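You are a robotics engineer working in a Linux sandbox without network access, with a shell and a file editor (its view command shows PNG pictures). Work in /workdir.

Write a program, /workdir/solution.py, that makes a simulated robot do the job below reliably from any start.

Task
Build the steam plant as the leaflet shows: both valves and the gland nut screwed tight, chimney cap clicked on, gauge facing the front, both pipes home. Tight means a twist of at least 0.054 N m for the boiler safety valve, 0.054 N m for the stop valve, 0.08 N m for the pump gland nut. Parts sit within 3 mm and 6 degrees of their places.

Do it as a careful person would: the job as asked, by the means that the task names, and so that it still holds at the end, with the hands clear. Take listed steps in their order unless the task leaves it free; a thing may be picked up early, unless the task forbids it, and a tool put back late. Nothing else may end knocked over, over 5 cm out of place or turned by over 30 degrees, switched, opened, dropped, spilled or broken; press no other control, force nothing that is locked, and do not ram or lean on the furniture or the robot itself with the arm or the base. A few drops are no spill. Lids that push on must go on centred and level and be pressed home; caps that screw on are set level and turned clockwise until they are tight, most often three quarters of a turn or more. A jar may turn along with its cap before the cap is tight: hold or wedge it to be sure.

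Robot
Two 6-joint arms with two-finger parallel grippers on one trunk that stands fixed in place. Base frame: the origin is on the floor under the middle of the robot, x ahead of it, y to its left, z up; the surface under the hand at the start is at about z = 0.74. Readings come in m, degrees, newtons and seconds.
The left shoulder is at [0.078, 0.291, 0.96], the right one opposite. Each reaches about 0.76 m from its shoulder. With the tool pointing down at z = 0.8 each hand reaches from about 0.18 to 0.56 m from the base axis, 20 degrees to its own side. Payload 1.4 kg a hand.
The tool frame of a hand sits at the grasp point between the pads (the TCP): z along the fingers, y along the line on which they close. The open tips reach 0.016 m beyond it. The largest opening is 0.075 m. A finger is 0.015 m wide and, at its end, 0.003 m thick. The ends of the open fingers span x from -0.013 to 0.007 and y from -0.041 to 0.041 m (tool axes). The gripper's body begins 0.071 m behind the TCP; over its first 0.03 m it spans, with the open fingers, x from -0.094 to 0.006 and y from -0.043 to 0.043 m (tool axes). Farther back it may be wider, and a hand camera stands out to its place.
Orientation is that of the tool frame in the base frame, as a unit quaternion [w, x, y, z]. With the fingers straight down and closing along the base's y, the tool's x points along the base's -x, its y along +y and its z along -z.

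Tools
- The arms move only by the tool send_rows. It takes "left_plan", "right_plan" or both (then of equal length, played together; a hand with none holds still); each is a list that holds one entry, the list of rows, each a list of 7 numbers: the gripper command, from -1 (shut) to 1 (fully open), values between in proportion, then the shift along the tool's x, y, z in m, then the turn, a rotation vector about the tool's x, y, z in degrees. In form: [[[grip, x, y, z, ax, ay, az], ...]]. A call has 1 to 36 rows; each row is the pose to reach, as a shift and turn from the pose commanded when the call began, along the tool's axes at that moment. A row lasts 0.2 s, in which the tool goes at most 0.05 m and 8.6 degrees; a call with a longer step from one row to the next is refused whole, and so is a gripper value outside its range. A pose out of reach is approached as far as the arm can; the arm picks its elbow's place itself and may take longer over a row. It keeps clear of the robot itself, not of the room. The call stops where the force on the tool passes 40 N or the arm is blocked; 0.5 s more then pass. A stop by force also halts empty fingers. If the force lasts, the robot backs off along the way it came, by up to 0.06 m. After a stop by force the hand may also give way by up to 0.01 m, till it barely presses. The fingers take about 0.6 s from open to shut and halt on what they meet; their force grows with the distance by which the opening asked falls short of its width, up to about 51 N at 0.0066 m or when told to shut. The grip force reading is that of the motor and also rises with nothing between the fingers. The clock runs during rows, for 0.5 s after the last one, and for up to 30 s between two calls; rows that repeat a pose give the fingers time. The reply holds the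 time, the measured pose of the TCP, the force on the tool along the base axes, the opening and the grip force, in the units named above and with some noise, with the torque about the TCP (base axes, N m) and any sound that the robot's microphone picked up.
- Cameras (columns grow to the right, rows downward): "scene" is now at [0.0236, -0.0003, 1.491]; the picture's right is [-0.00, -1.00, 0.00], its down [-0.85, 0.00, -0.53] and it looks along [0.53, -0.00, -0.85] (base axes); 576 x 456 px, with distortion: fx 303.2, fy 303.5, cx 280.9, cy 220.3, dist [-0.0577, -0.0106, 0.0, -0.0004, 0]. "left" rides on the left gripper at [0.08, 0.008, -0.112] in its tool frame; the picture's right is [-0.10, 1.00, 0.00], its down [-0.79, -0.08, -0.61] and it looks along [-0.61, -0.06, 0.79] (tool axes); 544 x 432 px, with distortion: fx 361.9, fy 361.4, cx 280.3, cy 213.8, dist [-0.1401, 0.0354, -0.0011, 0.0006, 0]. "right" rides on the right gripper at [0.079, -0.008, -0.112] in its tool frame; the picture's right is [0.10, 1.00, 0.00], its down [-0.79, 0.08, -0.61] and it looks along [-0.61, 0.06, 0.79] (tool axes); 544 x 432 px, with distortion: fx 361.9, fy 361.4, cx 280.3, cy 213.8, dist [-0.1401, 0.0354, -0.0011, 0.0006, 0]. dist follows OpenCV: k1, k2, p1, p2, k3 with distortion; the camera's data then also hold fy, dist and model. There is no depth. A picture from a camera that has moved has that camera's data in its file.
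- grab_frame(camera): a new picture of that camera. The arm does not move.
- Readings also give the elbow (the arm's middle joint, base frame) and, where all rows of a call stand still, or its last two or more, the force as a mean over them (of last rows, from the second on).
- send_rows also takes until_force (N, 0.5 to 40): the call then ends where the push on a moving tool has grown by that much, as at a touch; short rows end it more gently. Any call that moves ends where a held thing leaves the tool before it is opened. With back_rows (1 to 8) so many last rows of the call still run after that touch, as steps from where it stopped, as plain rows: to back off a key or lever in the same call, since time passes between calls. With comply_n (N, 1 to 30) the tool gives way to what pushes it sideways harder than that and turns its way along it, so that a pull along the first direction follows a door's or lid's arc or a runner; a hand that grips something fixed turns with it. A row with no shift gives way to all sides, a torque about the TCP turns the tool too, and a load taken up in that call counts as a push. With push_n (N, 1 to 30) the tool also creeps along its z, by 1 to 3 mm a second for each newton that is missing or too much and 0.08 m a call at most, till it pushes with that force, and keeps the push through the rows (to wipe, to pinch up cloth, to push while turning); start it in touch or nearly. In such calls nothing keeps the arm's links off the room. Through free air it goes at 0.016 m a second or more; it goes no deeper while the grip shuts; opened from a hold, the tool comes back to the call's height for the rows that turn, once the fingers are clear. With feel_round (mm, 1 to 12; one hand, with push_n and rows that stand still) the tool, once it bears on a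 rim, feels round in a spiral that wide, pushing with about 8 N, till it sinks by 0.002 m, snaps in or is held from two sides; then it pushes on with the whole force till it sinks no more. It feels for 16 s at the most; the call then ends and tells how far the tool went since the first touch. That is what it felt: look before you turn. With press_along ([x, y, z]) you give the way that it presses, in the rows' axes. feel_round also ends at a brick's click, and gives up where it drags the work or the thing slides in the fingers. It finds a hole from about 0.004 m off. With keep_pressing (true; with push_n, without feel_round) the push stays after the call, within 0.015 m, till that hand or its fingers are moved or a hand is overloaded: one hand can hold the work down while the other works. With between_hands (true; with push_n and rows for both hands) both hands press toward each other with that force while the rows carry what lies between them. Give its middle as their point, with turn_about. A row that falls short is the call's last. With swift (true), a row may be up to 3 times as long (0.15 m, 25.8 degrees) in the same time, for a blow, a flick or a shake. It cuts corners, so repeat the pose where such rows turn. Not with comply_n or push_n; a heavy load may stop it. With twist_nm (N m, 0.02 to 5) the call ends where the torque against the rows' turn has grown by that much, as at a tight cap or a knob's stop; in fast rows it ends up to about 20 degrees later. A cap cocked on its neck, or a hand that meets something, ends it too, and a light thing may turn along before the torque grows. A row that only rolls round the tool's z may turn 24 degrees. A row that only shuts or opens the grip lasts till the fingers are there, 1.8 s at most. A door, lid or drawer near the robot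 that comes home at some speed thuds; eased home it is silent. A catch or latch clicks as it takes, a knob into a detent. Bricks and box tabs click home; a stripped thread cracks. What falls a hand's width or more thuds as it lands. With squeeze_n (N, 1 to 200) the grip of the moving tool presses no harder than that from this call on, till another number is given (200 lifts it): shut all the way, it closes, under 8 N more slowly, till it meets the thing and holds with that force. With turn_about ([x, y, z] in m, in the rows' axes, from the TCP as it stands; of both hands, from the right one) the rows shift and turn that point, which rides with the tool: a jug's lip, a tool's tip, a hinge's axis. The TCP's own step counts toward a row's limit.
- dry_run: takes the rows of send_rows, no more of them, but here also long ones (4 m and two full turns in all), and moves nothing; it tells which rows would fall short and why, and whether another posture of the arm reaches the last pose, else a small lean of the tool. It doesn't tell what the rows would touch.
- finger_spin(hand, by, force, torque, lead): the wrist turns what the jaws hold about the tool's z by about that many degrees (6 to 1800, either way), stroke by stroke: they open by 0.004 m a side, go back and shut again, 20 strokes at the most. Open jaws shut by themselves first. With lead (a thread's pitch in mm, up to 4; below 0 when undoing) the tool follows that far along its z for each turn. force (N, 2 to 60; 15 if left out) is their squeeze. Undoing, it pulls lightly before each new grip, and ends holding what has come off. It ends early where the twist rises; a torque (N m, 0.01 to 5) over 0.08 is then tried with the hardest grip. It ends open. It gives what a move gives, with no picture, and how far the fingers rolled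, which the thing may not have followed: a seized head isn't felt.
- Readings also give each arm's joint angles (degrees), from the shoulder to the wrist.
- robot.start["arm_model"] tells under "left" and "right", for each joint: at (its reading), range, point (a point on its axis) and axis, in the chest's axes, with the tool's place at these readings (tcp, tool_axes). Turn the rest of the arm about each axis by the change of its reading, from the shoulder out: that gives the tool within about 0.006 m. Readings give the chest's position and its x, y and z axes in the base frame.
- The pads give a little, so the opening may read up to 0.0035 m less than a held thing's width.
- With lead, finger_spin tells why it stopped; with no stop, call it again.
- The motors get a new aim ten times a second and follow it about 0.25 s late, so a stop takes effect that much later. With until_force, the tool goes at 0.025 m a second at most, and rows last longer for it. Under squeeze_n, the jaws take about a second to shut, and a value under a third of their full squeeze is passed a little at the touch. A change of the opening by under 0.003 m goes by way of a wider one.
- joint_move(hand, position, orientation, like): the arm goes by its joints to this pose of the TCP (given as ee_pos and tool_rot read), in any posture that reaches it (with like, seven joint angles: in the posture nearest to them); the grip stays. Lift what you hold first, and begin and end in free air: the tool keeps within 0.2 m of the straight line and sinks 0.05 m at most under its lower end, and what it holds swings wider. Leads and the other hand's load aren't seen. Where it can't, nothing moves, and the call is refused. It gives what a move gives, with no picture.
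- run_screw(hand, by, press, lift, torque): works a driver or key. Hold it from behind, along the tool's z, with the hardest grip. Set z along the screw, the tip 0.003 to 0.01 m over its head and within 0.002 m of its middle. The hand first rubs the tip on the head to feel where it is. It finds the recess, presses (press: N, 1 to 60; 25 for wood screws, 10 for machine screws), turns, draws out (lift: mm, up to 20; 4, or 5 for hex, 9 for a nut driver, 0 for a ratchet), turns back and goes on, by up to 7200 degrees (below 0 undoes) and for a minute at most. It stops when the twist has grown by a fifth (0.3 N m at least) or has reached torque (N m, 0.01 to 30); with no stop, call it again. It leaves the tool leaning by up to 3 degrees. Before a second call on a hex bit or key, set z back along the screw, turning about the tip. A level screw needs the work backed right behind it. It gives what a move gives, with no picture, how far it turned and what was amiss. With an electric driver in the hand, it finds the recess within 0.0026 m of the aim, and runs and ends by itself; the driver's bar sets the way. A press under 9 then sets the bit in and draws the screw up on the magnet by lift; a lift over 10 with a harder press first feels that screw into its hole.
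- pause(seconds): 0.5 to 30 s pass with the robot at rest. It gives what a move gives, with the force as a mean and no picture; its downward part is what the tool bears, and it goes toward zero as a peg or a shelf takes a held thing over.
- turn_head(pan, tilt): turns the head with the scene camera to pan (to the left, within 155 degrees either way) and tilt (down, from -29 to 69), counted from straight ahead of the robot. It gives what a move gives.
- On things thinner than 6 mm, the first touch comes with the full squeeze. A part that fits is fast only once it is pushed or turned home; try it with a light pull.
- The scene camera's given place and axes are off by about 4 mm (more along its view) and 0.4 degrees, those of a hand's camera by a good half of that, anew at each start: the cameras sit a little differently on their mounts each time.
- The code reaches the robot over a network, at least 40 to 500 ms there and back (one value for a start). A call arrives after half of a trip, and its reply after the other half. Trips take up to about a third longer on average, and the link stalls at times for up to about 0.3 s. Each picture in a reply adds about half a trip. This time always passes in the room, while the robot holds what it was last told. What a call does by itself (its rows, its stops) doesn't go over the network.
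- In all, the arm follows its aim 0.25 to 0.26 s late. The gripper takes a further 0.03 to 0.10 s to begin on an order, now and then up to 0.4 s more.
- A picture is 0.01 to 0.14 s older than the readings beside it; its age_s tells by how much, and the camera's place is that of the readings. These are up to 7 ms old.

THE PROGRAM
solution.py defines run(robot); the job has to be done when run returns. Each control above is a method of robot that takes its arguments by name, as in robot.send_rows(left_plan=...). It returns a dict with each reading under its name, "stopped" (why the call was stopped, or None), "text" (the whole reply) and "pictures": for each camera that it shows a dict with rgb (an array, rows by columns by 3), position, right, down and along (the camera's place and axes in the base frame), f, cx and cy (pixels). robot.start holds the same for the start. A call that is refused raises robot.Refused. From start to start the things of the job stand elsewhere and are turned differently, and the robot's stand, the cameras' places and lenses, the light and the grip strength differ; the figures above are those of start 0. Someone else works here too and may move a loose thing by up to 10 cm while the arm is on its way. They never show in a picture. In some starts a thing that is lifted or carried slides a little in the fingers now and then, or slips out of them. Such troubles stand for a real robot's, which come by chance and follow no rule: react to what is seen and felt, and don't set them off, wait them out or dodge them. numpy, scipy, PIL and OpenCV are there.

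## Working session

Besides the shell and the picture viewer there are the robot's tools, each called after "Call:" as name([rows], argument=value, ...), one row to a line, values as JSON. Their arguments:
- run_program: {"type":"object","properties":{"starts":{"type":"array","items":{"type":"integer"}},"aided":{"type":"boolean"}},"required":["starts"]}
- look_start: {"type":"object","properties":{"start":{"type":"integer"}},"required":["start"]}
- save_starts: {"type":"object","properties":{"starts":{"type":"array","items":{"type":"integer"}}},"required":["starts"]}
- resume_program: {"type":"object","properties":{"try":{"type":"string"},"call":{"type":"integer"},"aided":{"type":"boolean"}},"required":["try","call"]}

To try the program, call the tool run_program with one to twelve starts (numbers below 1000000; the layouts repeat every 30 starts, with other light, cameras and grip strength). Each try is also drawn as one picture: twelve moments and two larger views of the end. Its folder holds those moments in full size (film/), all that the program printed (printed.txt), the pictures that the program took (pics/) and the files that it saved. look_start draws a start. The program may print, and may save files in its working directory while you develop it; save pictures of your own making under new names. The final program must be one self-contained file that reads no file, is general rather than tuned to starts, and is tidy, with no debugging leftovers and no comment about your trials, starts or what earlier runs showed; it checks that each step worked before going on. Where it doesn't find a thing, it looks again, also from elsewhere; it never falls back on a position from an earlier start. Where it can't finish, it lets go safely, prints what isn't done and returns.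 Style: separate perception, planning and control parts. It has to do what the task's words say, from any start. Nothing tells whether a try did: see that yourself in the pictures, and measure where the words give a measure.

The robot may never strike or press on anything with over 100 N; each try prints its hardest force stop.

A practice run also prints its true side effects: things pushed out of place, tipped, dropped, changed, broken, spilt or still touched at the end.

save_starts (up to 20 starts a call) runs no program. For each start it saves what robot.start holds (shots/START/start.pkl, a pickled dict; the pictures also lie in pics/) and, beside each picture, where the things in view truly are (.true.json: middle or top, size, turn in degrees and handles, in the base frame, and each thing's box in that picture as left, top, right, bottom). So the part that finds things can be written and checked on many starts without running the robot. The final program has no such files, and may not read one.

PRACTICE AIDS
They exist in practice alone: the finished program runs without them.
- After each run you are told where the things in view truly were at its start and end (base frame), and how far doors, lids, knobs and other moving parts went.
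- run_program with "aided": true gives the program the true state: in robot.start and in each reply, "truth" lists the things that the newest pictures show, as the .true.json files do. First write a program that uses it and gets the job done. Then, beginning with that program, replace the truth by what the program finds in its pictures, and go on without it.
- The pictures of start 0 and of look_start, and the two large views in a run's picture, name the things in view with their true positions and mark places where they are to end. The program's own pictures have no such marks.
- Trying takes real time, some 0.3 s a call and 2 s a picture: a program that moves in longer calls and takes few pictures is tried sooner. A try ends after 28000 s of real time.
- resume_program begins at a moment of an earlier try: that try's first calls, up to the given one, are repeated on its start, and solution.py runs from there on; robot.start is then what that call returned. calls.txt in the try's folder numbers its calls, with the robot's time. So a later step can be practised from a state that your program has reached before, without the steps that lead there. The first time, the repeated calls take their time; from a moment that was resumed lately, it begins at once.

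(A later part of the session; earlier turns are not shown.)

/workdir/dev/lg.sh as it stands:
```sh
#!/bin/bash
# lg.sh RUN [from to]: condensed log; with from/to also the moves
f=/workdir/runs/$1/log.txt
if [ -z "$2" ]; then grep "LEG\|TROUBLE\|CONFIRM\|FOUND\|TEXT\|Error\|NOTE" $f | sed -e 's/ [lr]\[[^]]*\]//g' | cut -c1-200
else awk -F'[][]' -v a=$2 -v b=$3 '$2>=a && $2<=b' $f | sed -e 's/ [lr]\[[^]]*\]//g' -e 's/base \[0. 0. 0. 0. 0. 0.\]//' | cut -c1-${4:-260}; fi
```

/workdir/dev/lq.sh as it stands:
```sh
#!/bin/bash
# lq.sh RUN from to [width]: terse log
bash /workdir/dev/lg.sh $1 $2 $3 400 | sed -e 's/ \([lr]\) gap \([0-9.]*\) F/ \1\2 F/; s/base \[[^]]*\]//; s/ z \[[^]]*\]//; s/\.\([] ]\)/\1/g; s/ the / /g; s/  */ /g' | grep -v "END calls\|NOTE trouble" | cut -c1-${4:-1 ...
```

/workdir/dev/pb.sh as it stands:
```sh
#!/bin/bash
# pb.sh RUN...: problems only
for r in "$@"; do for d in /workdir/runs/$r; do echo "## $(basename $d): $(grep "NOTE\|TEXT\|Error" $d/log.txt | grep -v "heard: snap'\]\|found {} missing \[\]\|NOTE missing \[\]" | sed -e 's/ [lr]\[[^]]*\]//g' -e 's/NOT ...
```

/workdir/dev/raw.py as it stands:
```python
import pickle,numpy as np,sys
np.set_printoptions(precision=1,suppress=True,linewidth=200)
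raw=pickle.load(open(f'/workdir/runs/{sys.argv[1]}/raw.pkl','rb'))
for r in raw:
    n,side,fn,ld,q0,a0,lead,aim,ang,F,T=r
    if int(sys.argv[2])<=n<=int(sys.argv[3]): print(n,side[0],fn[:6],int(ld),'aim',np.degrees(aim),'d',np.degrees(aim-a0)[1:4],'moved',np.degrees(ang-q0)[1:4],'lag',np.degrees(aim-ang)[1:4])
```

Call:
run_program(starts=[98,112,118,90,93,94,95,97,99,100,101,102], aided=true)

```text
start 98: the program ran to its end; ended at 2614 s after 1540 calls; force stops 0; side effects: none; picture: runs/029_start98/film.png
truly, at the start (base frame, m): gas burner middle [0.33, 0.363, 0.756], turned 18.0 degrees; firebox middle [0.628, 0.442, 0.775], turned 124.0 degrees; upright boiler middle [0.616, 0.598, 0.79], turned 4.0 degrees; tall chimney middle [0.59, 0.37, 0.786], turned -95.0 degrees; small boiler gauge middle [0.442, 0.127, 0.761], turned 97.0 degrees; feed pump middle [0.662, -0.099, 0.781], turned -83.0 degrees; pump ram middle [0.602, 0.115, 0.758], turned 20.0 degrees; copper feed tank middle [0.487, -0.246, 0.771], turned -93.0 degrees; water strainer middle [0.451, -0.134, 0.771], turned 66.0 degrees; feed tank lid middle [0.35, -0.223, 0.753], turned -122.0 degrees; wide copper pipe middle [0.385, 0.155, 0.782], turned -90.0 degrees; narrow copper pipe middle [0.385, 0.06, 0.776], turned -90.0 degrees; boiler safety valve middle [0.455, 0.37, 0.767], turned -90.0 degrees; stop valve middle [0.504, 0.37, 0.763], turned 111.0 degrees; copper chimney cap middle [0.385, 0.3, 0.757], turned -90.0 degrees; pump gland nut middle [0.368, -0.037, 0.757], turned -92.0 degrees
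truly, at the end (base frame, m): firebox middle [0.519, 0.266, 0.783], turned 89.0 degrees; upright boiler middle [0.519, 0.257, 0.852], turned -90.0 degrees; tall chimney middle [0.519, 0.266, 0.927], turned -105.0 degrees; small boiler gauge middle [0.482, 0.266, 0.897], turned -90.0 degrees; feed pump middle [0.519, 0.16, 0.793], turned 90.0 degrees; pump ram middle [0.519, 0.16, 0.83], turned 60.0 degrees; copper feed tank middle [0.519, 0.08, 0.788], turned -90.0 degrees; feed tank lid middle [0.52, 0.073, 0.821], turned -108.0 degrees; wide copper pipe middle [0.52, 0.204, 0.84], turned -90.0 degrees; narrow copper pipe middle [0.391, 0.06, 0.777], turned -90.0 degrees; boiler safety valve middle [0.52, 0.285, 0.909], turned -118.0 degrees; stop valve middle [0.519, 0.246, 0.908], turned 84.0 degrees; copper chimney cap middle [0.519, 0.266, 0.964], turned -101.0 degrees; pump gland nut middle [0.519, 0.16, 0.831], turned 6.0 degrees
failed ['narrow pipe'] calls 1540 pics 506 sim 2614s real 2566s waiting 2014s cpu 443s

start 112: the program ran to its end; ended at 1962 s after 1018 calls; force stops 0; side effects: none; picture: runs/029_start112/film.png
truly, at the start (base frame, m): gas burner middle [0.684, 0.146, 0.758], turned 120.0 degrees; firebox middle [0.6, 0.468, 0.771], turned 8.0 degrees; upright boiler middle [0.439, 0.378, 0.799], turned 123.0 degrees; tall chimney middle [0.64, 0.27, 0.786], turned -95.0 degrees; small boiler gauge middle [0.448, 0.119, 0.776], turned -17.0 degrees; feed pump middle [0.53, -0.241, 0.785], turned 99.0 degrees; pump ram middle [0.47, -0.022, 0.758], turned 28.0 degrees; copper feed tank middle [0.53, -0.137, 0.78], turned 21.0 degrees; water strainer middle [0.36, -0.32, 0.762], turned -37.0 degrees; feed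 tank lid middle [0.362, -0.218, 0.754], turned 152.0 degrees; wide copper pipe middle [0.435, 0.055, 0.782], turned -90.0 degrees; narrow copper pipe middle [0.435, -0.04, 0.776], turned -90.0 degrees; boiler safety valve middle [0.505, 0.27, 0.767], turned -90.0 degrees; stop valve middle [0.57, 0.27, 0.763], turned -90.0 degrees; copper chimney cap middle [0.435, 0.2, 0.757], turned -90.0 degrees; pump gland nut middle [0.456, -0.137, 0.757], turned 121.0 degrees
truly, at the end (base frame, m): firebox middle [0.57, 0.164, 0.783], turned -91.0 degrees; upright boiler middle [0.569, 0.156, 0.852], turned -91.0 degrees; tall chimney middle [0.569, 0.165, 0.927], turned -98.0 degrees; small boiler gauge middle [0.532, 0.165, 0.897], turned -91.0 degrees; feed pump middle [0.564, 0.058, 0.797], turned 87.0 degrees; pump ram middle [0.577, 0.09, 0.802], turned -158.0 degrees; copper feed tank middle [0.569, -0.022, 0.788], turned -90.0 degrees; feed tank lid middle [0.569, -0.029, 0.821], turned 143.0 degrees; wide copper pipe middle [0.435, 0.055, 0.782], turned -90.0 degrees; narrow copper pipe middle [0.435, -0.04, 0.776], turned -90.0 degrees; boiler safety valve middle [0.57, 0.184, 0.909], turned -153.0 degrees; stop valve middle [0.569, 0.145, 0.908], turned -97.0 degrees; copper chimney cap middle [0.569, 0.165, 0.964], turned -94.0 degrees; pump gland nut middle [0.558, 0.058, 0.834], turned -159.0 degrees
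failed ['pump', 'ram', 'wide pipe', 'narrow pipe'] calls 1018 pics 239 sim 1962s real 1846s waiting 1597s cpu 150s

start 118: the program ran to its end; ended at 982 s after 585 calls; force stops 0; side effects: none; picture: runs/029_start118/film.png
truly, at the start (base frame, m): gas burner middle [0.379, 0.109, 0.758], turned 95.0 degrees; firebox middle [0.308, 0.544, 0.773], turned -3.0 degrees; upright boiler middle [0.526, 0.516, 0.799], turned -60.0 degrees; tall chimney middle [0.54, 0.37, 0.786], turned -95.0 degrees; small boiler gauge middle [0.335, 0.235, 0.779], turned -90.0 degrees; feed pump middle [0.265, 0.013, 0.782], turned 100.0 degrees; pump ram middle [0.255, -0.119, 0.783], turned -34.0 degrees; copper feed tank middle [0.597, -0.182, 0.778], turned 179.0 degrees; water strainer middle [0.611, 0.088, 0.749], turned -87.0 degrees; feed tank lid middle [0.453, -0.132, 0.762], turned -115.0 degrees; wide copper pipe middle [0.335, 0.155, 0.782], turned -90.0 degrees; narrow copper pipe middle [0.335, 0.06, 0.776], turned -90.0 degrees; boiler safety valve middle [0.405, 0.37, 0.767], turned -90.0 degrees; stop valve middle [0.457, 0.378, 0.763], turned -7.0 degrees; copper chimney cap middle [0.335, 0.3, 0.757], turned -90.0 degrees; pump gland nut middle [0.33, -0.025, 0.757], turned -90.0 degrees
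truly, at the end (base frame, m): firebox middle [0.47, 0.265, 0.783], turned -91.0 degrees; upright boiler middle [0.469, 0.257, 0.852], turned -91.0 degrees; tall chimney middle [0.469, 0.265, 0.927], turned -102.0 degrees; small boiler gauge middle [0.433, 0.266, 0.897], turned -91.0 degrees; feed pump middle [0.47, 0.159, 0.793], turned -90.0 degrees; pump ram middle [0.255, -0.119, 0.783], turned -34.0 degrees; copper feed tank middle [0.47, 0.079, 0.788], turned -90.0 degrees; water strainer middle [0.611, 0.088, 0.749], turned -87.0 degrees; feed tank lid middle [0.453, -0.132, 0.762], turned -115.0 degrees; wide copper pipe middle [0.335, 0.155, 0.782], turned -90.0 degrees; narrow copper pipe middle [0.335, 0.06, 0.776], turned -90.0 degrees; boiler safety valve middle [0.47, 0.285, 0.909], turned -118.0 degrees; stop valve middle [0.469, 0.246, 0.908], turned -32.0 degrees; copper chimney cap middle [0.469, 0.265, 0.964], turned -93.0 degrees; pump gland nut middle [0.33, -0.025, 0.757], turned -90.0 degrees
failed ['strainer', 'gland nut', 'lid', 'ram', 'wide pipe', 'narrow pipe'] calls 585 pics 164 sim 982s real 996s waiting 729s cpu 139s

start 90: the program ran to its end; ended at 1245 s after 779 calls; force stops 0; side effects: none; picture: runs/029_start90/film.png
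truly, at the start (base frame, m): gas burner middle [0.38, 0.395, 0.754], turned 16.0 degrees; firebox middle [0.475, 0.369, 0.775], turned -29.0 degrees; upright boiler middle [0.602, 0.37, 0.799], turned -64.0 degrees; tall chimney middle [0.576, 0.239, 0.786], turned -175.0 degrees; small boiler gauge middle [0.385, 0.085, 0.779], turned -90.0 degrees; feed pump middle [0.562, -0.228, 0.785], turned 144.0 degrees; pump ram middle [0.664, 0.023, 0.783], turned 2.0 degrees; copper feed tank middle [0.589, -0.338, 0.78], turned 82.0 degrees; water strainer middle [0.306, 0.065, 0.762], turned -92.0 degrees; feed tank lid middle [0.502, -0.418, 0.753], turned -87.0 degrees; wide copper pipe middle [0.385, 0.005, 0.782], turned -90.0 degrees; narrow copper pipe middle [0.385, -0.09, 0.776], turned -90.0 degrees; boiler safety valve middle [0.455, 0.22, 0.767], turned -90.0 degrees; stop valve middle [0.534, 0.24, 0.763], turned 108.0 degrees; copper chimney cap middle [0.385, 0.15, 0.757], turned -90.0 degrees; pump gland nut middle [0.38, -0.175, 0.757], turned -90.0 degrees
truly, at the end (base frame, m): firebox middle [0.519, 0.115, 0.783], turned -91.0 degrees; upright boiler middle [0.519, 0.106, 0.852], turned -91.0 degrees; tall chimney middle [0.519, 0.115, 0.927], turned 179.0 degrees; small boiler gauge middle [0.483, 0.115, 0.897], turned -90.0 degrees; feed pump middle [0.519, 0.009, 0.793], turned -90.0 degrees; pump ram middle [0.519, 0.009, 0.83], turned -24.0 degrees; copper feed tank middle [0.519, -0.071, 0.788], turned -90.0 degrees; feed tank lid middle [0.519, -0.078, 0.821], turned -39.0 degrees; wide copper pipe middle [0.519, 0.053, 0.84], turned -90.0 degrees; narrow copper pipe middle [0.519, -0.028, 0.834], turned -91.0 degrees; boiler safety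 valve middle [0.52, 0.134, 0.909], turned -108.0 degrees; stop valve middle [0.519, 0.095, 0.908], turned 87.0 degrees; copper chimney cap middle [0.519, 0.115, 0.964], turned -85.0 degrees; pump gland nut middle [0.519, 0.009, 0.831], turned -70.0 degrees
failed [] calls 779 pics 164 sim 1244s real 1342s waiting 1150s cpu 91s

start 93: the program ran to its end; ended at 2352 s after 1371 calls; force stops 0; side effects: none; picture: runs/029_start93/film.png
truly, at the start (base frame, m): gas burner middle [0.312, 0.079, 0.749], turned -162.0 degrees; firebox middle [0.602, 0.362, 0.766], turned 81.0 degrees; upright boiler middle [0.619, 0.254, 0.799], turned 160.0 degrees; tall chimney middle [0.59, 0.17, 0.786], turned -95.0 degrees; small boiler gauge middle [0.403, 0.071, 0.756], turned -68.0 degrees; feed pump middle [0.499, -0.213, 0.785], turned 9.0 degrees; pump ram middle [0.453, -0.276, 0.758], turned -157.0 degrees; copper feed tank middle [0.654, -0.344, 0.777], turned -130.0 degrees; water strainer middle [0.452, -0.37, 0.771], turned 115.0 degrees; feed tank lid middle [0.533, -0.369, 0.762], turned 142.0 degrees; wide copper pipe middle [0.385, -0.045, 0.782], turned -90.0 degrees; narrow copper pipe middle [0.385, -0.14, 0.776], turned -90.0 degrees; boiler safety valve middle [0.463, 0.19, 0.764], turned 172.0 degrees; stop valve middle [0.52, 0.17, 0.763], turned -90.0 degrees; copper chimney cap middle [0.382, 0.102, 0.757], turned -90.0 degrees; pump gland nut middle [0.38, -0.225, 0.757], turned -90.0 degrees
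truly, at the end (base frame, m): firebox middle [0.519, 0.067, 0.783], turned 90.0 degrees; upright boiler middle [0.518, 0.059, 0.852], turned -91.0 degrees; tall chimney middle [0.518, 0.067, 0.927], turned -117.0 degrees; small boiler gauge middle [0.481, 0.068, 0.897], turned -89.0 degrees; feed pump middle [0.518, -0.043, 0.793], turned 75.0 degrees; pump ram middle [0.519, -0.043, 0.83], turned -168.0 degrees; copper feed tank middle [0.443, -0.105, 0.778], turned -97.0 degrees; feed tank lid middle [0.405, -0.115, 0.767], turned -71.0 degrees; wide copper pipe middle [0.516, 0.006, 0.84], turned -93.0 degrees; narrow copper pipe middle [0.428, 0.279, 0.754], turned -56.0 degrees; boiler safety valve middle [0.519, 0.087, 0.909], turned 88.0 degrees; stop valve middle [0.518, 0.048, 0.908], turned -95.0 degrees; copper chimney cap middle [0.518, 0.067, 0.964], turned -94.0 degrees; pump gland nut middle [0.518, -0.043, 0.831], turned -75.0 degrees
failed ['tank', 'pump', 'lid', 'wide pipe', 'narrow pipe'] calls 1371 pics 372 sim 2352s real 2970s waiting 2646s cpu 222s

start 94: the program ran to its end; ended at 1908 s after 1038 calls; force stops 0; side effects: none; picture: runs/029_start94/film.png
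truly, at the start (base frame, m): gas burner middle [0.362, -0.043, 0.749], turned -178.0 degrees; firebox middle [0.453, 0.456, 0.771], turned -76.0 degrees; upright boiler middle [0.603, 0.441, 0.798], turned -3.0 degrees; tall chimney middle [0.64, 0.27, 0.786], turned -95.0 degrees; small boiler gauge middle [0.453, 0.137, 0.776], turned -21.0 degrees; feed pump middle [0.597, -0.268, 0.785], turned -83.0 degrees; pump ram middle [0.515, -0.205, 0.758], turned 173.0 degrees; copper feed tank middle [0.694, -0.25, 0.779], turned 89.0 degrees; water strainer middle [0.387, -0.343, 0.762], turned -11.0 degrees; feed tank lid middle [0.364, -0.185, 0.758], turned 71.0 degrees; wide copper pipe middle [0.435, 0.055, 0.782], turned -90.0 degrees; narrow copper pipe middle [0.435, -0.04, 0.776], turned -90.0 degrees; boiler safety valve middle [0.51, 0.237, 0.757], turned 12.0 degrees; stop valve middle [0.57, 0.27, 0.763], turned -90.0 degrees; copper chimney cap middle [0.435, 0.2, 0.757], turned -90.0 degrees; pump gland nut middle [0.43, -0.125, 0.757], turned -90.0 degrees
truly, at the end (base frame, m): firebox middle [0.57, 0.165, 0.783], turned -91.0 degrees; upright boiler middle [0.569, 0.156, 0.852], turned -90.0 degrees; tall chimney middle [0.57, 0.165, 0.927], turned -112.0 degrees; small boiler gauge middle [0.533, 0.165, 0.897], turned -90.0 degrees; feed pump middle [0.57, 0.059, 0.793], turned -90.0 degrees; pump ram middle [0.57, 0.059, 0.83], turned 163.0 degrees; copper feed tank middle [0.57, -0.021, 0.788], turned -90.0 degrees; feed tank lid middle [0.569, -0.029, 0.821], turned 80.0 degrees; wide copper pipe middle [0.57, 0.103, 0.84], turned -90.0 degrees; narrow copper pipe middle [0.487, -0.022, 0.754], turned -76.0 degrees; boiler safety valve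 middle [0.57, 0.184, 0.909], turned 97.0 degrees; stop valve middle [0.57, 0.145, 0.908], turned 154.0 degrees; copper chimney cap middle [0.57, 0.165, 0.964], turned -90.0 degrees; pump gland nut middle [0.57, 0.059, 0.831], turned -70.0 degrees
failed ['narrow pipe'] calls 1038 pics 240 sim 1908s real 1755s waiting 1473s cpu 181s

start 95: the program ran to its end; ended at 1236 s after 843 calls; force stops 0; side effects: none; picture: runs/029_start95/film.png
truly, at the start (base frame, m): gas burner middle [0.373, -0.068, 0.754], turned 130.0 degrees; firebox middle [0.454, 0.358, 0.772], turned 7.0 degrees; upright boiler middle [0.679, 0.297, 0.799], turned 66.0 degrees; tall chimney middle [0.64, 0.17, 0.786], turned -95.0 degrees; small boiler gauge middle [0.435, 0.035, 0.779], turned -90.0 degrees; copper feed tank middle [0.517, -0.251, 0.78], turned 64.0 degrees; water strainer middle [0.418, -0.3, 0.771], turned 59.0 degrees; feed tank lid middle [0.38, -0.397, 0.76], turned 55.0 degrees; wide copper pipe middle [0.435, -0.045, 0.782], turned -90.0 degrees; narrow copper pipe middle [0.435, -0.14, 0.776], turned -90.0 degrees; boiler safety valve middle [0.505, 0.17, 0.767], turned -90.0 degrees; stop valve middle [0.589, 0.152, 0.763], turned -25.0 degrees; copper chimney cap middle [0.421, 0.088, 0.757], turned 19.0 degrees; pump gland nut middle [0.43, -0.225, 0.757], turned -90.0 degrees; steam plant board middle [0.535, -0.03, 0.757], turned -90.0 degrees; plant bedplate middle [0.57, -0.03, 0.756], turned -90.0 degrees
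truly, at the end (base frame, m): firebox middle [0.57, 0.065, 0.783], turned -91.0 degrees; upright boiler middle [0.569, 0.056, 0.852], turned -91.0 degrees; tall chimney middle [0.569, 0.065, 0.927], turned -116.0 degrees; small boiler gauge middle [0.533, 0.066, 0.897], turned -91.0 degrees; feed pump middle [0.57, -0.041, 0.793], turned 90.0 degrees; pump ram middle [0.569, -0.041, 0.83], turned -140.0 degrees; copper feed tank middle [0.57, -0.121, 0.788], turned -90.0 degrees; feed tank lid middle [0.57, -0.128, 0.821], turned 133.0 degrees; wide copper pipe middle [0.57, 0.003, 0.84], turned -90.0 degrees; narrow copper pipe middle [0.57, -0.078, 0.834], turned -90.0 degrees; boiler safety valve middle [0.57, 0.084, 0.909], turned -67.0 degrees; stop valve middle [0.57, 0.045, 0.908], turned -22.0 degrees; copper chimney cap middle [0.569, 0.065, 0.964], turned 17.0 degrees; pump gland nut middle [0.57, -0.041, 0.831], turned -62.0 degrees
failed [] calls 843 pics 159 sim 1236s real 1389s waiting 1207s cpu 90s

start 97: the program ran to its end; ended at 484 s after 268 calls; force stops 0; side effects: none; picture: runs/029_start97/film.png
truly, at the start (base frame, m): gas burner middle [0.276, 0.051, 0.755], turned -173.0 degrees; firebox middle [0.313, 0.376, 0.775], turned -5.0 degrees; upright boiler middle [0.414, 0.352, 0.799], turned 55.0 degrees; tall chimney middle [0.54, 0.22, 0.786], turned -95.0 degrees; small boiler gauge middle [0.335, 0.085, 0.779], turned -90.0 degrees; feed pump middle [0.603, 0.058, 0.782], turned 114.0 degrees; pump ram middle [0.38, -0.189, 0.758], turned 120.0 degrees; copper feed tank middle [0.544, -0.334, 0.78], turned -140.0 degrees; water strainer middle [0.351, -0.372, 0.762], turned 155.0 degrees; feed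 tank lid middle [0.276, -0.36, 0.754], turned -54.0 degrees; wide copper pipe middle [0.335, 0.005, 0.782], turned -90.0 degrees; narrow copper pipe middle [0.335, -0.09, 0.776], turned -90.0 degrees; boiler safety valve middle [0.405, 0.22, 0.767], turned -90.0 degrees; copper chimney cap middle [0.351, 0.157, 0.757], turned -157.0 degrees; pump gland nut middle [0.326, -0.164, 0.757], turned -171.0 degrees; steam plant board middle [0.435, 0.02, 0.757], turned -90.0 degrees
truly, at the end (base frame, m): firebox middle [0.47, 0.115, 0.783], turned -90.0 degrees; upright boiler middle [0.47, 0.119, 0.852], turned -70.0 degrees; tall chimney middle [0.54, 0.22, 0.786], turned -95.0 degrees; small boiler gauge middle [0.335, 0.085, 0.779], turned -90.0 degrees; feed pump middle [0.603, 0.058, 0.782], turned 114.0 degrees; pump ram middle [0.38, -0.189, 0.758], turned 120.0 degrees; copper feed tank middle [0.544, -0.334, 0.78], turned -140.0 degrees; water strainer middle [0.351, -0.372, 0.762], turned 155.0 degrees; feed tank lid middle [0.276, -0.36, 0.754], turned -54.0 degrees; wide copper pipe middle [0.335, 0.005, 0.782], turned -90.0 degrees; narrow copper pipe middle [0.335, -0.09, 0.776], turned -90.0 degrees; boiler safety valve middle [0.542, 0.168, 0.757], turned -31.0 degrees; stop valve middle [0.47, 0.22, 0.763], turned -90.0 degrees; copper chimney cap middle [0.351, 0.157, 0.757], turned -157.0 degrees; pump gland nut middle [0.326, -0.164, 0.757], turned -171.0 degrees
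failed ['boiler', 'safety valve', 'stop valve', 'gauge', 'chimney', 'cap', 'tank', 'pump', 'strainer', 'gland nut', 'lid', 'ram', 'wide pipe', 'narrow pipe'] calls 268 pics 90 sim 484s real 488s waiting 322s cpu 78s

start 99: the program ran to its end; ended at 2434 s after 1321 calls; force stops 0; side effects: none; picture: runs/029_start99/film.png
truly, at the start (base frame, m): gas burner middle [0.373, -0.049, 0.758], turned -176.0 degrees; firebox middle [0.291, 0.359, 0.775], turned -121.0 degrees; upright boiler middle [0.482, 0.337, 0.799], turned 88.0 degrees; tall chimney middle [0.54, 0.27, 0.786], turned -95.0 degrees; small boiler gauge middle [0.335, 0.135, 0.779], turned -90.0 degrees; feed pump middle [0.38, -0.414, 0.776], turned -129.0 degrees; pump ram middle [0.291, -0.006, 0.755], turned -52.0 degrees; copper feed tank middle [0.419, -0.211, 0.78], turned 3.0 degrees; water strainer middle [0.408, -0.339, 0.762], turned 23.0 degrees; feed tank lid middle [0.266, -0.226, 0.758], turned 49.0 degrees; wide copper pipe middle [0.335, 0.055, 0.782], turned -90.0 degrees; narrow copper pipe middle [0.335, -0.04, 0.776], turned -90.0 degrees; boiler safety valve middle [0.405, 0.27, 0.767], turned -90.0 degrees; stop valve middle [0.482, 0.251, 0.763], turned 37.0 degrees; copper chimney cap middle [0.335, 0.2, 0.757], turned -90.0 degrees; pump gland nut middle [0.346, -0.121, 0.757], turned 129.0 degrees
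truly, at the end (base frame, m): firebox middle [0.469, 0.165, 0.783], turned -91.0 degrees; upright boiler middle [0.469, 0.156, 0.852], turned -91.0 degrees; tall chimney middle [0.469, 0.165, 0.927], turned -108.0 degrees; small boiler gauge middle [0.432, 0.166, 0.897], turned -91.0 degrees; feed pump middle [0.47, 0.059, 0.793], turned -91.0 degrees; pump ram middle [0.47, 0.059, 0.83], turned 148.0 degrees; copper feed tank middle [0.469, -0.02, 0.788], turned -90.0 degrees; feed tank lid middle [0.469, -0.028, 0.821], turned -38.0 degrees; wide copper pipe middle [0.469, 0.103, 0.84], turned -88.0 degrees; narrow copper pipe middle [0.47, 0.023, 0.834], turned -90.0 degrees; boiler safety valve middle [0.469, 0.185, 0.909], turned -110.0 degrees; stop valve middle [0.469, 0.146, 0.908], turned 38.0 degrees; copper chimney cap middle [0.469, 0.165, 0.964], turned -86.0 degrees; pump gland nut middle [0.47, 0.059, 0.831], turned 178.0 degrees
failed [] calls 1321 pics 373 sim 2434s real 2462s waiting 2022s cpu 307s

start 100: the program ran to its end; ended at 1278 s after 879 calls; force stops 0; side effects: none; picture: runs/029_start100/film.png
truly, at the start (base frame, m): gas burner middle [0.367, 0.407, 0.753], turned 67.0 degrees; firebox middle [0.611, 0.609, 0.766], turned 0.0 degrees; upright boiler middle [0.715, 0.459, 0.796], turned 136.0 degrees; tall chimney middle [0.626, 0.376, 0.786], turned 61.0 degrees; small boiler gauge middle [0.435, 0.235, 0.779], turned -90.0 degrees; feed pump middle [0.51, -0.124, 0.785], turned 71.0 degrees; pump ram middle [0.361, 0.072, 0.783], turned 58.0 degrees; copper feed tank middle [0.666, -0.066, 0.78], turned -64.0 degrees; water strainer middle [0.615, -0.218, 0.762], turned 15.0 degrees; feed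 tank lid middle [0.422, -0.123, 0.762], turned 7.0 degrees; wide copper pipe middle [0.435, 0.155, 0.782], turned -90.0 degrees; narrow copper pipe middle [0.435, 0.06, 0.776], turned -90.0 degrees; boiler safety valve middle [0.505, 0.37, 0.767], turned -90.0 degrees; stop valve middle [0.57, 0.37, 0.763], turned -90.0 degrees; copper chimney cap middle [0.435, 0.3, 0.757], turned -90.0 degrees; pump gland nut middle [0.46, -0.007, 0.757], turned 99.0 degrees
truly, at the end (base frame, m): firebox middle [0.57, 0.264, 0.783], turned -91.0 degrees; upright boiler middle [0.57, 0.256, 0.852], turned -91.0 degrees; tall chimney middle [0.57, 0.264, 0.927], turned 58.0 degrees; small boiler gauge middle [0.533, 0.265, 0.897], turned -90.0 degrees; feed pump middle [0.57, 0.159, 0.793], turned 90.0 degrees; pump ram middle [0.57, 0.159, 0.83], turned 84.0 degrees; copper feed tank middle [0.57, 0.079, 0.788], turned -90.0 degrees; feed tank lid middle [0.569, 0.072, 0.821], turned -5.0 degrees; wide copper pipe middle [0.569, 0.203, 0.84], turned -89.0 degrees; narrow copper pipe middle [0.569, 0.122, 0.834], turned -91.0 degrees; boiler safety valve middle [0.57, 0.284, 0.909], turned -88.0 degrees; stop valve middle [0.57, 0.245, 0.908], turned -48.0 degrees; copper chimney cap middle [0.57, 0.264, 0.964], turned -86.0 degrees; pump gland nut middle [0.57, 0.159, 0.831], turned 168.0 degrees
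failed [] calls 879 pics 165 sim 1278s real 1382s waiting 1189s cpu 89s

start 101: the program ran to its end; ended at 1456 s after 928 calls; force stops 0; side effects: none; picture: runs/029_start101/film.png
truly, at the start (base frame, m): gas burner middle [0.416, 0.106, 0.749], turned -89.0 degrees; firebox middle [0.516, 0.331, 0.775], turned -161.0 degrees; upright boiler middle [0.635, 0.349, 0.799], turned 161.0 degrees; tall chimney middle [0.69, 0.22, 0.786], turned -95.0 degrees; small boiler gauge middle [0.485, 0.085, 0.779], turned -90.0 degrees; feed pump middle [0.411, -0.228, 0.781], turned -90.0 degrees; pump ram middle [0.602, -0.287, 0.758], turned 75.0 degrees; copper feed tank middle [0.616, -0.186, 0.78], turned -99.0 degrees; water strainer middle [0.514, -0.278, 0.771], turned 160.0 degrees; feed tank lid middle [0.466, -0.37, 0.753], turned 6.0 degrees; wide copper pipe middle [0.485, 0.005, 0.782], turned -90.0 degrees; narrow copper pipe middle [0.485, -0.09, 0.776], turned -90.0 degrees; boiler safety valve middle [0.555, 0.22, 0.767], turned -90.0 degrees; stop valve middle [0.637, 0.236, 0.763], turned -52.0 degrees; copper chimney cap middle [0.485, 0.15, 0.757], turned -90.0 degrees; pump gland nut middle [0.48, -0.175, 0.757], turned -90.0 degrees
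truly, at the end (base frame, m): firebox middle [0.619, 0.115, 0.783], turned 89.0 degrees; upright boiler middle [0.619, 0.106, 0.852], turned -90.0 degrees; tall chimney middle [0.619, 0.115, 0.927], turned -90.0 degrees; small boiler gauge middle [0.583, 0.115, 0.897], turned -90.0 degrees; feed pump middle [0.619, 0.009, 0.793], turned -91.0 degrees; pump ram middle [0.62, 0.009, 0.83], turned 130.0 degrees; copper feed tank middle [0.62, -0.071, 0.788], turned -90.0 degrees; feed tank lid middle [0.619, -0.078, 0.821], turned 41.0 degrees; wide copper pipe middle [0.619, 0.053, 0.84], turned -90.0 degrees; narrow copper pipe middle [0.62, -0.029, 0.834], turned -90.0 degrees; boiler safety valve middle [0.62, 0.134, 0.909], turned -84.0 degrees; stop valve middle [0.619, 0.095, 0.908], turned -46.0 degrees; copper chimney cap middle [0.619, 0.115, 0.964], turned -87.0 degrees; pump gland nut middle [0.619, 0.009, 0.831], turned -58.0 degrees
failed [] calls 928 pics 185 sim 1456s real 1570s waiting 1357s cpu 106s

start 102: the program ran to its end; ended at 1204 s after 769 calls; force stops 0; side effects: none; picture: runs/029_start102/film.png
truly, at the start (base frame, m): gas burner middle [0.577, 0.196, 0.758], turned 113.0 degrees; firebox middle [0.406, 0.513, 0.766], turned 104.0 degrees; upright boiler middle [0.477, 0.391, 0.799], turned 115.0 degrees; tall chimney middle [0.548, 0.272, 0.786], turned 19.0 degrees; small boiler gauge middle [0.335, 0.135, 0.779], turned -90.0 degrees; feed pump middle [0.475, -0.235, 0.785], turned -39.0 degrees; pump ram middle [0.28, 0.025, 0.754], turned 145.0 degrees; copper feed tank middle [0.645, -0.252, 0.771], turned 20.0 degrees; water strainer middle [0.459, -0.324, 0.762], turned -83.0 degrees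; feed tank lid middle [0.324, -0.298, 0.76], turned -107.0 degrees; wide copper pipe middle [0.335, 0.055, 0.782], turned -90.0 degrees; narrow copper pipe middle [0.335, -0.04, 0.776], turned -90.0 degrees; boiler safety valve middle [0.405, 0.27, 0.767], turned -90.0 degrees; stop valve middle [0.47, 0.27, 0.763], turned -90.0 degrees; copper chimney cap middle [0.333, 0.212, 0.757], turned 39.0 degrees; pump gland nut middle [0.33, -0.125, 0.757], turned -90.0 degrees
truly, at the end (base frame, m): firebox middle [0.47, 0.165, 0.783], turned 89.0 degrees; upright boiler middle [0.469, 0.156, 0.852], turned -91.0 degrees; tall chimney middle [0.47, 0.165, 0.927], turned 6.0 degrees; small boiler gauge middle [0.432, 0.166, 0.897], turned -92.0 degrees; feed pump middle [0.47, 0.059, 0.793], turned 89.0 degrees; pump ram middle [0.47, 0.059, 0.83], turned 105.0 degrees; copper feed tank middle [0.469, -0.02, 0.788], turned -90.0 degrees; feed tank lid middle [0.469, -0.028, 0.821], turned 1.0 degrees; wide copper pipe middle [0.469, 0.103, 0.84], turned -88.0 degrees; narrow copper pipe middle [0.47, 0.022, 0.834], turned -90.0 degrees; boiler safety valve middle [0.47, 0.184, 0.909], turned -95.0 degrees; stop valve middle [0.469, 0.146, 0.908], turned -84.0 degrees; copper chimney cap middle [0.47, 0.165, 0.964], turned 34.0 degrees; pump gland nut middle [0.47, 0.059, 0.831], turned -36.0 degrees
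failed [] calls 769 pics 181 sim 1204s real 1294s waiting 1100s cpu 98s
```

```bash
cd /workdir; sed -i 's/s\/ calls\.\*\/\//s\/ calls.*\/\/; s\/; commanded pose.*\/\/; s\/stopped in row\/row\//' dev/pb.sh; W=1300 bash dev/pb.sh '029_start*'
```

```text
## 029_start100: ; [81] reset follow [0. -1. -0. -0. 0. 0.]; [425] reset follow [0. -0. -1. 1. -0. -0.]; [625] reset follow [-0. -1. 0. -0. 0. -0.]; [866] reset follow [-0. -1. 0. 0. 0. 0.]; [879] failed []
## 029_start101: ; [792] ram is not where it was x2; [928] failed []
## 029_start102: ; [376] tank is not where it was; [386] reset follow [-0. 1. 1. -0. 0. -0.]; [769] failed []
## 029_start112: ; [446] reset follow [-0. 0. -1. 3. 0. 1.]; [535] reset follow [-0. -0. -1. 1. -0. 0.]; [626] jaws do not get back to gland nut; [747] lid is not where it was; [803] TEXT ['row 8 (right hand): held thing left tool; [803] reset send [21. -11. 17. -50. -39. 68.]; [808] ram has left jaws; [883] ram is not on its seat; [935] ram is nowhere to be seen x3; [999] ram could not be fitted; [1018] failed ['pump', 'ram', 'wide pipe', 'narrow pipe']
## 029_start118: ; [40] strainer lies otherwise than planned; [42] strainer is not where it was; [57] strainer lies otherwise than planned; [102] firebox has shifted in jaws; [433] TEXT ['row 8 (left hand): held thing left tool; [433] reset send [34. 45. -51. 31. -9. -42.]; [438] pump has left jaws; [481] found {'strainer': np.float64(0.67)} missing []; [515] there is no way to take strainer to its seat x3; [575] strainer could not be fitted; [585] failed ['strainer', 'gland nut', 'lid', 'ram', 'wide pipe', 'narrow pipe']
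## 029_start90: ; [506] reset follow [-0. 0. -2. 1. 0. 0.]; [741] reset follow [-0. 0. 1. -1. -0. -0.]; [779] failed []
## 029_start93: ; [343] gauge lies otherwise than planned; [358] gauge is held otherwise than planned; [466] reset follow [0. 1. 1. -1. -0. -0.]; [765] ram does not go in x4; [1013] narrow pipe has shifted in jaws x3; [1050] reset follow [-0. -1. -2. -4. 0. -0.]; [1108] narrow pipe does not go in x2; [1224] narrow pipe has shifted in jaws; [1301] narrow pipe does not go in; [1305] narrow pipe has shifted in jaws; [1305] there is no way to take narrow pipe to its seat x3; [1339] narrow pipe could not be fitted; [1371] failed ['tank', 'pump', 'lid', 'wide pipe', 'narrow pipe']
## 029_start94: ; [38] found {'ram': np.float64(0.56)} missing []; [97] reset follow [-0. -0. -1. 1. 0. 0.]; [264] TEXT ['heard: thud', 'row 11 (left hand): held thing left tool; [264] reset send [-4. 9. -11. 11. 2. 3.]; [269] stop valve has left jaws; [271] reset follow [0. 1. 1. -1. 0. -0.]; [547] tank lies otherwise than planned x2; [553] tank is not where it was; [811] lid lies otherwise than planned; [915] TEXT ['row 8 (left hand): held thing left tool; [915] reset send [3. 4. -7. 4. -2. -3.]; [920] narrow pipe has left jaws; [968] there is no way to take narrow pipe to its seat; [978] reset follow [0. 1. 1. -1. 1. 0.]; [983] there is no way to take narrow pipe to its seat x2; [996] narrow pipe could not be fitted; [1012] there is no way to take narrow pipe to its seat x3; [1036] narrow pipe could not be fitted; [1038] failed ['narrow pipe']
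## 029_start95: ; [597] reset follow [0. -0. -1. 0. 0. 0.]; [843] failed []
## 029_start97: ; [41] burner lies otherwise than planned x2; [112] boiler is not where it was; [155] TEXT ['row 5 (left hand): held thing left tool; [155] reset send [7. -16. 38. -23. -4. -13.]; [158] reset follow [-0. -1. 0. 1. 0. 0.]; [191] safety valve has left jaws; [233] there is no way to take safety valve to its seat x3; [258] safety valve could not be fitted; [268] failed ['boiler', 'safety valve', 'stop valve', 'gauge', 'chimney', 'cap', 'tank', 'pump', 'strainer', '
## 029_start98: ; [293] gauge lies otherwise than planned; [350] gauge does not go in; [365] reset follow [0. 0. -0. 2. 0. -0.]; [507] pump is not where it was; [522] reset follow [0. 1. -1. 5. 0. -0.]; [553] reset follow [-0. 1. -2. 4. 0. -0.]; [559] strainer is not where it was; [606] gland nut is not where it was; [755] reset follow [-0. 0. -2. 1. 0. 0.]; [901] TEXT ['row 2 (left hand): held thing left tool; [901] reset send [-0. -0. -0. 0. -0. 0.]; [905] narrow pipe has left jaws; [945] reset follow [-0. -1. 0. 1. -0. -0.]; [984] found {'narrow pipe': np.float64(0.66)} missing []; [986] narrow pipe is not where it was; [1032] narrow pipe is nowhere to be seen; [1064] reset follow [-0. 1. -1. 2. -0. 0.]; [1066] narrow pipe is not where it was; [1112] narrow pipe is nowhere to be seen; [1148] narrow pipe is not where it was; [1190] narrow pipe is nowhere to be seen; [1190] narrow pipe could not be fitted; [1231] narrow pipe is not where it was x2; [1324] narrow pipe is nowhere to be seen; [1360] narrow pipe lies otherwise than planned; [1362] narrow pipe is not where it was; [1410] narrow pipe lies otherwise than planned; [1414] narrow pipe is not where it was; [1456] narrow pipe is nowhere to be seen; [1492] narrow pipe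 is not where it was; [1538] narrow pipe is nowhere to be seen; [1538] nar
## 029_start99: ; [100] boiler is not where it was; [235] stop valve has shifted in jaws; [392] tank is not where it was; [446] TEXT ['row 9 (right hand): held thing left tool; [446] reset send [47. 41. -57. 32. -7. -16.]; [451] pump has left jaws; [453] reset follow [-0. 1. -0. 0. -0. 0.]; [495] found {'strainer': np.float64(0.58)} missing []; [517] pump lies otherwise than planned; [571] strainer is not where it was; [575] reset follow [-0. 0. 1. -1. 0. -0.]; [623] strainer lies otherwise than planned; [625] strainer is not where it was; [641] strainer lies otherwise than planned; [672] strainer has shifted in jaws; [686] strainer is not where it was x2; [776] strainer is nowhere to be seen; [1109] wide pipe has shifted in jaws; [1164] wide pipe does not go in x2; [1229] wide pipe has shifted in jaws; [1247] wide pipe lies otherwise than planned; [1321] failed []
```

```bash
cd /workdir; grep "=== LEG\|TROUBLE\|FOUND\|CONFIRM" runs/029_start97/log.txt | cut -c1-190 | sed 's/ z \[.*//'; bash dev/lq.sh 029_start97 143 160 150; python3 dev/raw.py 029_start97 150 158
```

```text
[39] === LEG burner left final pick 21@22 put 10@-165 width 34 
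[41] TROUBLE the burner lies otherwise than planned TRUE [0.276, 0.051, 0.755] yaw -173.0 tilt 23
[41] === LEG burner left final pick 19@-3 put 10@-165 width 34 
[43] TROUBLE the burner lies otherwise than planned TRUE [0.276, 0.051, 0.755] yaw -173.0 tilt 23
[43] === LEG burner left final pick 21@22 put 10@-165 width 34 
[75] CONFIRM burner True q 0.76 base q [0.89, 0.88] [0.1 0.9 0. 1.2 -1.2 -0.] TRUE [0.47, 0.115, 0.766] yaw -95.0 tilt 0
[75] === LEG firebox left final pick 0@-151 put 0@-34 width 56 
[108] CONFIRM firebox True q 0.74 base q [0.9, 0.88] [0.2 -0.4 0.1 -0.1 -0.1 -0.1] TRUE [0.47, 0.115, 0.783] yaw -90.0 tilt 0
[108] === LEG boiler left final pick 0@63 put 0@-34 width 56 
[112] TROUBLE the boiler is not where it was TRUE [0.414, 0.352, 0.799] yaw 55.0 tilt 0
[124] FOUND boiler [412.64 359.72 799.81] q 0.95 TRUE [0.414, 0.352, 0.799] yaw 55.0 tilt 0
[124] === LEG boiler left final pick 0@126 put 0@-34 width 56 
[154] CONFIRM boiler True q 0.65 base q [0.59, 0.77] [-0.2 -0.1 0.5 0.7 -0.1 -0.] TRUE [0.47, 0.106, 0.852] yaw -90.0 tilt 0
[154] === LEG safety valve left final pick 11@-53 put 9@-16 width 16 
[156] TROUBLE in send the left arm fell short: stopped in row 5 (left hand): the held thing left the tool; the commanded pose is now the measured one 
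[187] TROUBLE in send the safety valve has left the jaws l[-0.8 -0.1 0.2]
[187] TROUBLE the safety valve has left the jaws TRUE [0.542, 0.168, 0.757] yaw -31.0 tilt 90
[203] FOUND safety valve [541.05 175.48 756.48] q 0.96 TRUE [0.542, 0.168, 0.757] yaw -31.0 tilt 90
[245] FOUND safety valve [540.55 175.46 756.63] q 1.04 TRUE [0.542, 0.168, 0.757] yaw -31.0 tilt 90
[258] FOUND safety valve [540.63 175.72 756.83] q 0.97 TRUE [0.542, 0.168, 0.757] yaw -31.0 tilt 90
[262] CONFIRM firebox True q 0.71 base q [0.87, 0.89] [-0.1 0.2 -0.6 0.1 -0.2 0.1] TRUE [0.47, 0.115, 0.783] yaw -90.0 tilt 0
[262] CONFIRM boiler False q 0.31 base q [0.54, 0.76] [-1.6 -2.1 3.1 1. -1.9 2.9] TRUE [0.47, 0.119, 0.852] yaw -70.0 tilt 0
[266] CONFIRM boiler False q 0.41 base q [0.59, 0.76, 0.66, 0.75] [-7.8 -2.3 1.4 0.5 -1.2 12.9] TRUE [0.47, 0.119, 0.852] yaw -70.0 tilt 0
[143] 3 l54.2 F[-1 0 -3] off[0.3 -0.3 7.7] rot[-0.1 -0.2 -0.1] 
[144] 20 l54.2 F[2 -1 -3] off[0.4 0.4 1.1] rot[0.2 0.1 0] 
[145] 10 l54.2 F[2 -0 -0] off[0.9 0.3 0.2] rot[-0.2 -0.2 -0.1] 
[146] 2 l54.2 F[4 -2 -4] off[0.8 0.7 1.1] rot[-0.1 0.1 0.1] 
[148] measure boiler q 0.65 in hand [0.1 0.1 0] [-0.1 -0.1 -0.2] [0.64, 0.75] l54.2 F[4 -2 -4] off[-0.4 0.3 1] rot[0.1 -0.8 0] TRUE [0.47, 0.106, 0.85
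[149] 2 l54.2 F[5 -1 2] off[1.3 0.9 0] rot[0 -1 0.2] 
[150] 1 l68.2 F[3 -1 0] tcp-part[-1.9 -0.4 -4.2] 
[151] 3 l68.2 F[4 -2 1] tcp-part[-0.5 -0.8 25.6] 
[152] 2 l68.2 F[-4 2 -1] tcp-part[0.7 -0.1 58] 
[154] CONFIRM boiler True q 0.65 base q [0.59, 0.77] [-0.2 -0.1 0.5 0.7 -0.1 -0] TRUE [0.47, 0.106, 0.852] yaw -90.0 tilt 0
[154] === LEG safety valve left final pick 11@-53 put 9@-16 width 16 
[155] TEXT ['stopped in row 5 (left hand): held thing left tool; commanded pose is now measured one'] 
[155] NOTE reset send [7 -16 38 -23 -4 -13] 
[156] TROUBLE in send left arm fell short: stopped in row 5 (left hand): held thing left tool; commanded pose is now measured one 
[157] 17 r75.0 F[1 -1 -0] 
[158] 2 r75.0 F[0 0 -1] 
[158] NOTE reset follow [-0 -1 0 1 0 0] 
[160] 4 l26.7 F[1 0 -0] tcp-part[-10.6 13.8 87.8] 
150 l grip 0 aim [-24.7  54.6 -36.1 -19.3  -0.4  -1.2] d [0. 0. 0.] moved [ 0.1  0.3 -0.1] lag [-0.1 -0.4  0.4]
151 l follow 0 aim [-24.7  54.4 -42.3 -12.9  -0.4  -1.2] d [-0.2 -6.2  6.4] moved [-0.4 -6.1  6.1] lag [ 0.1 -0.5  0.7]
152 l follow 0 aim [-24.6  55.9 -51.1  -5.5  -0.4  -1.2] d [ 1.5 -8.8  7.4] moved [ 1.1 -9.5  8.2] lag [ 0.5  0.2 -0.1]
156 l follow 0 aim [-17.9  34.6 -20.4 -22.3  -3.8 -12.7] d [-21.3  30.7 -16.8] moved [-20.8  30.9 -17.1] lag [ 0.  -0.   0.2]
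157 r follow 0 aim [-53.7  -1.8   4.8 -15.4   1.9   3.6] d [ -6.4 -35.1  80.9] moved [ -4.7 -35.6  80. ] lag [-1.4  0.4  0.6]
158 r follow 0 aim [-53.7  -1.8   4.8 -15.4   1.9   3.6] d [0. 0. 0.] moved [ 0.  0. -0.] lag [-1.4  0.4  0.7]
```

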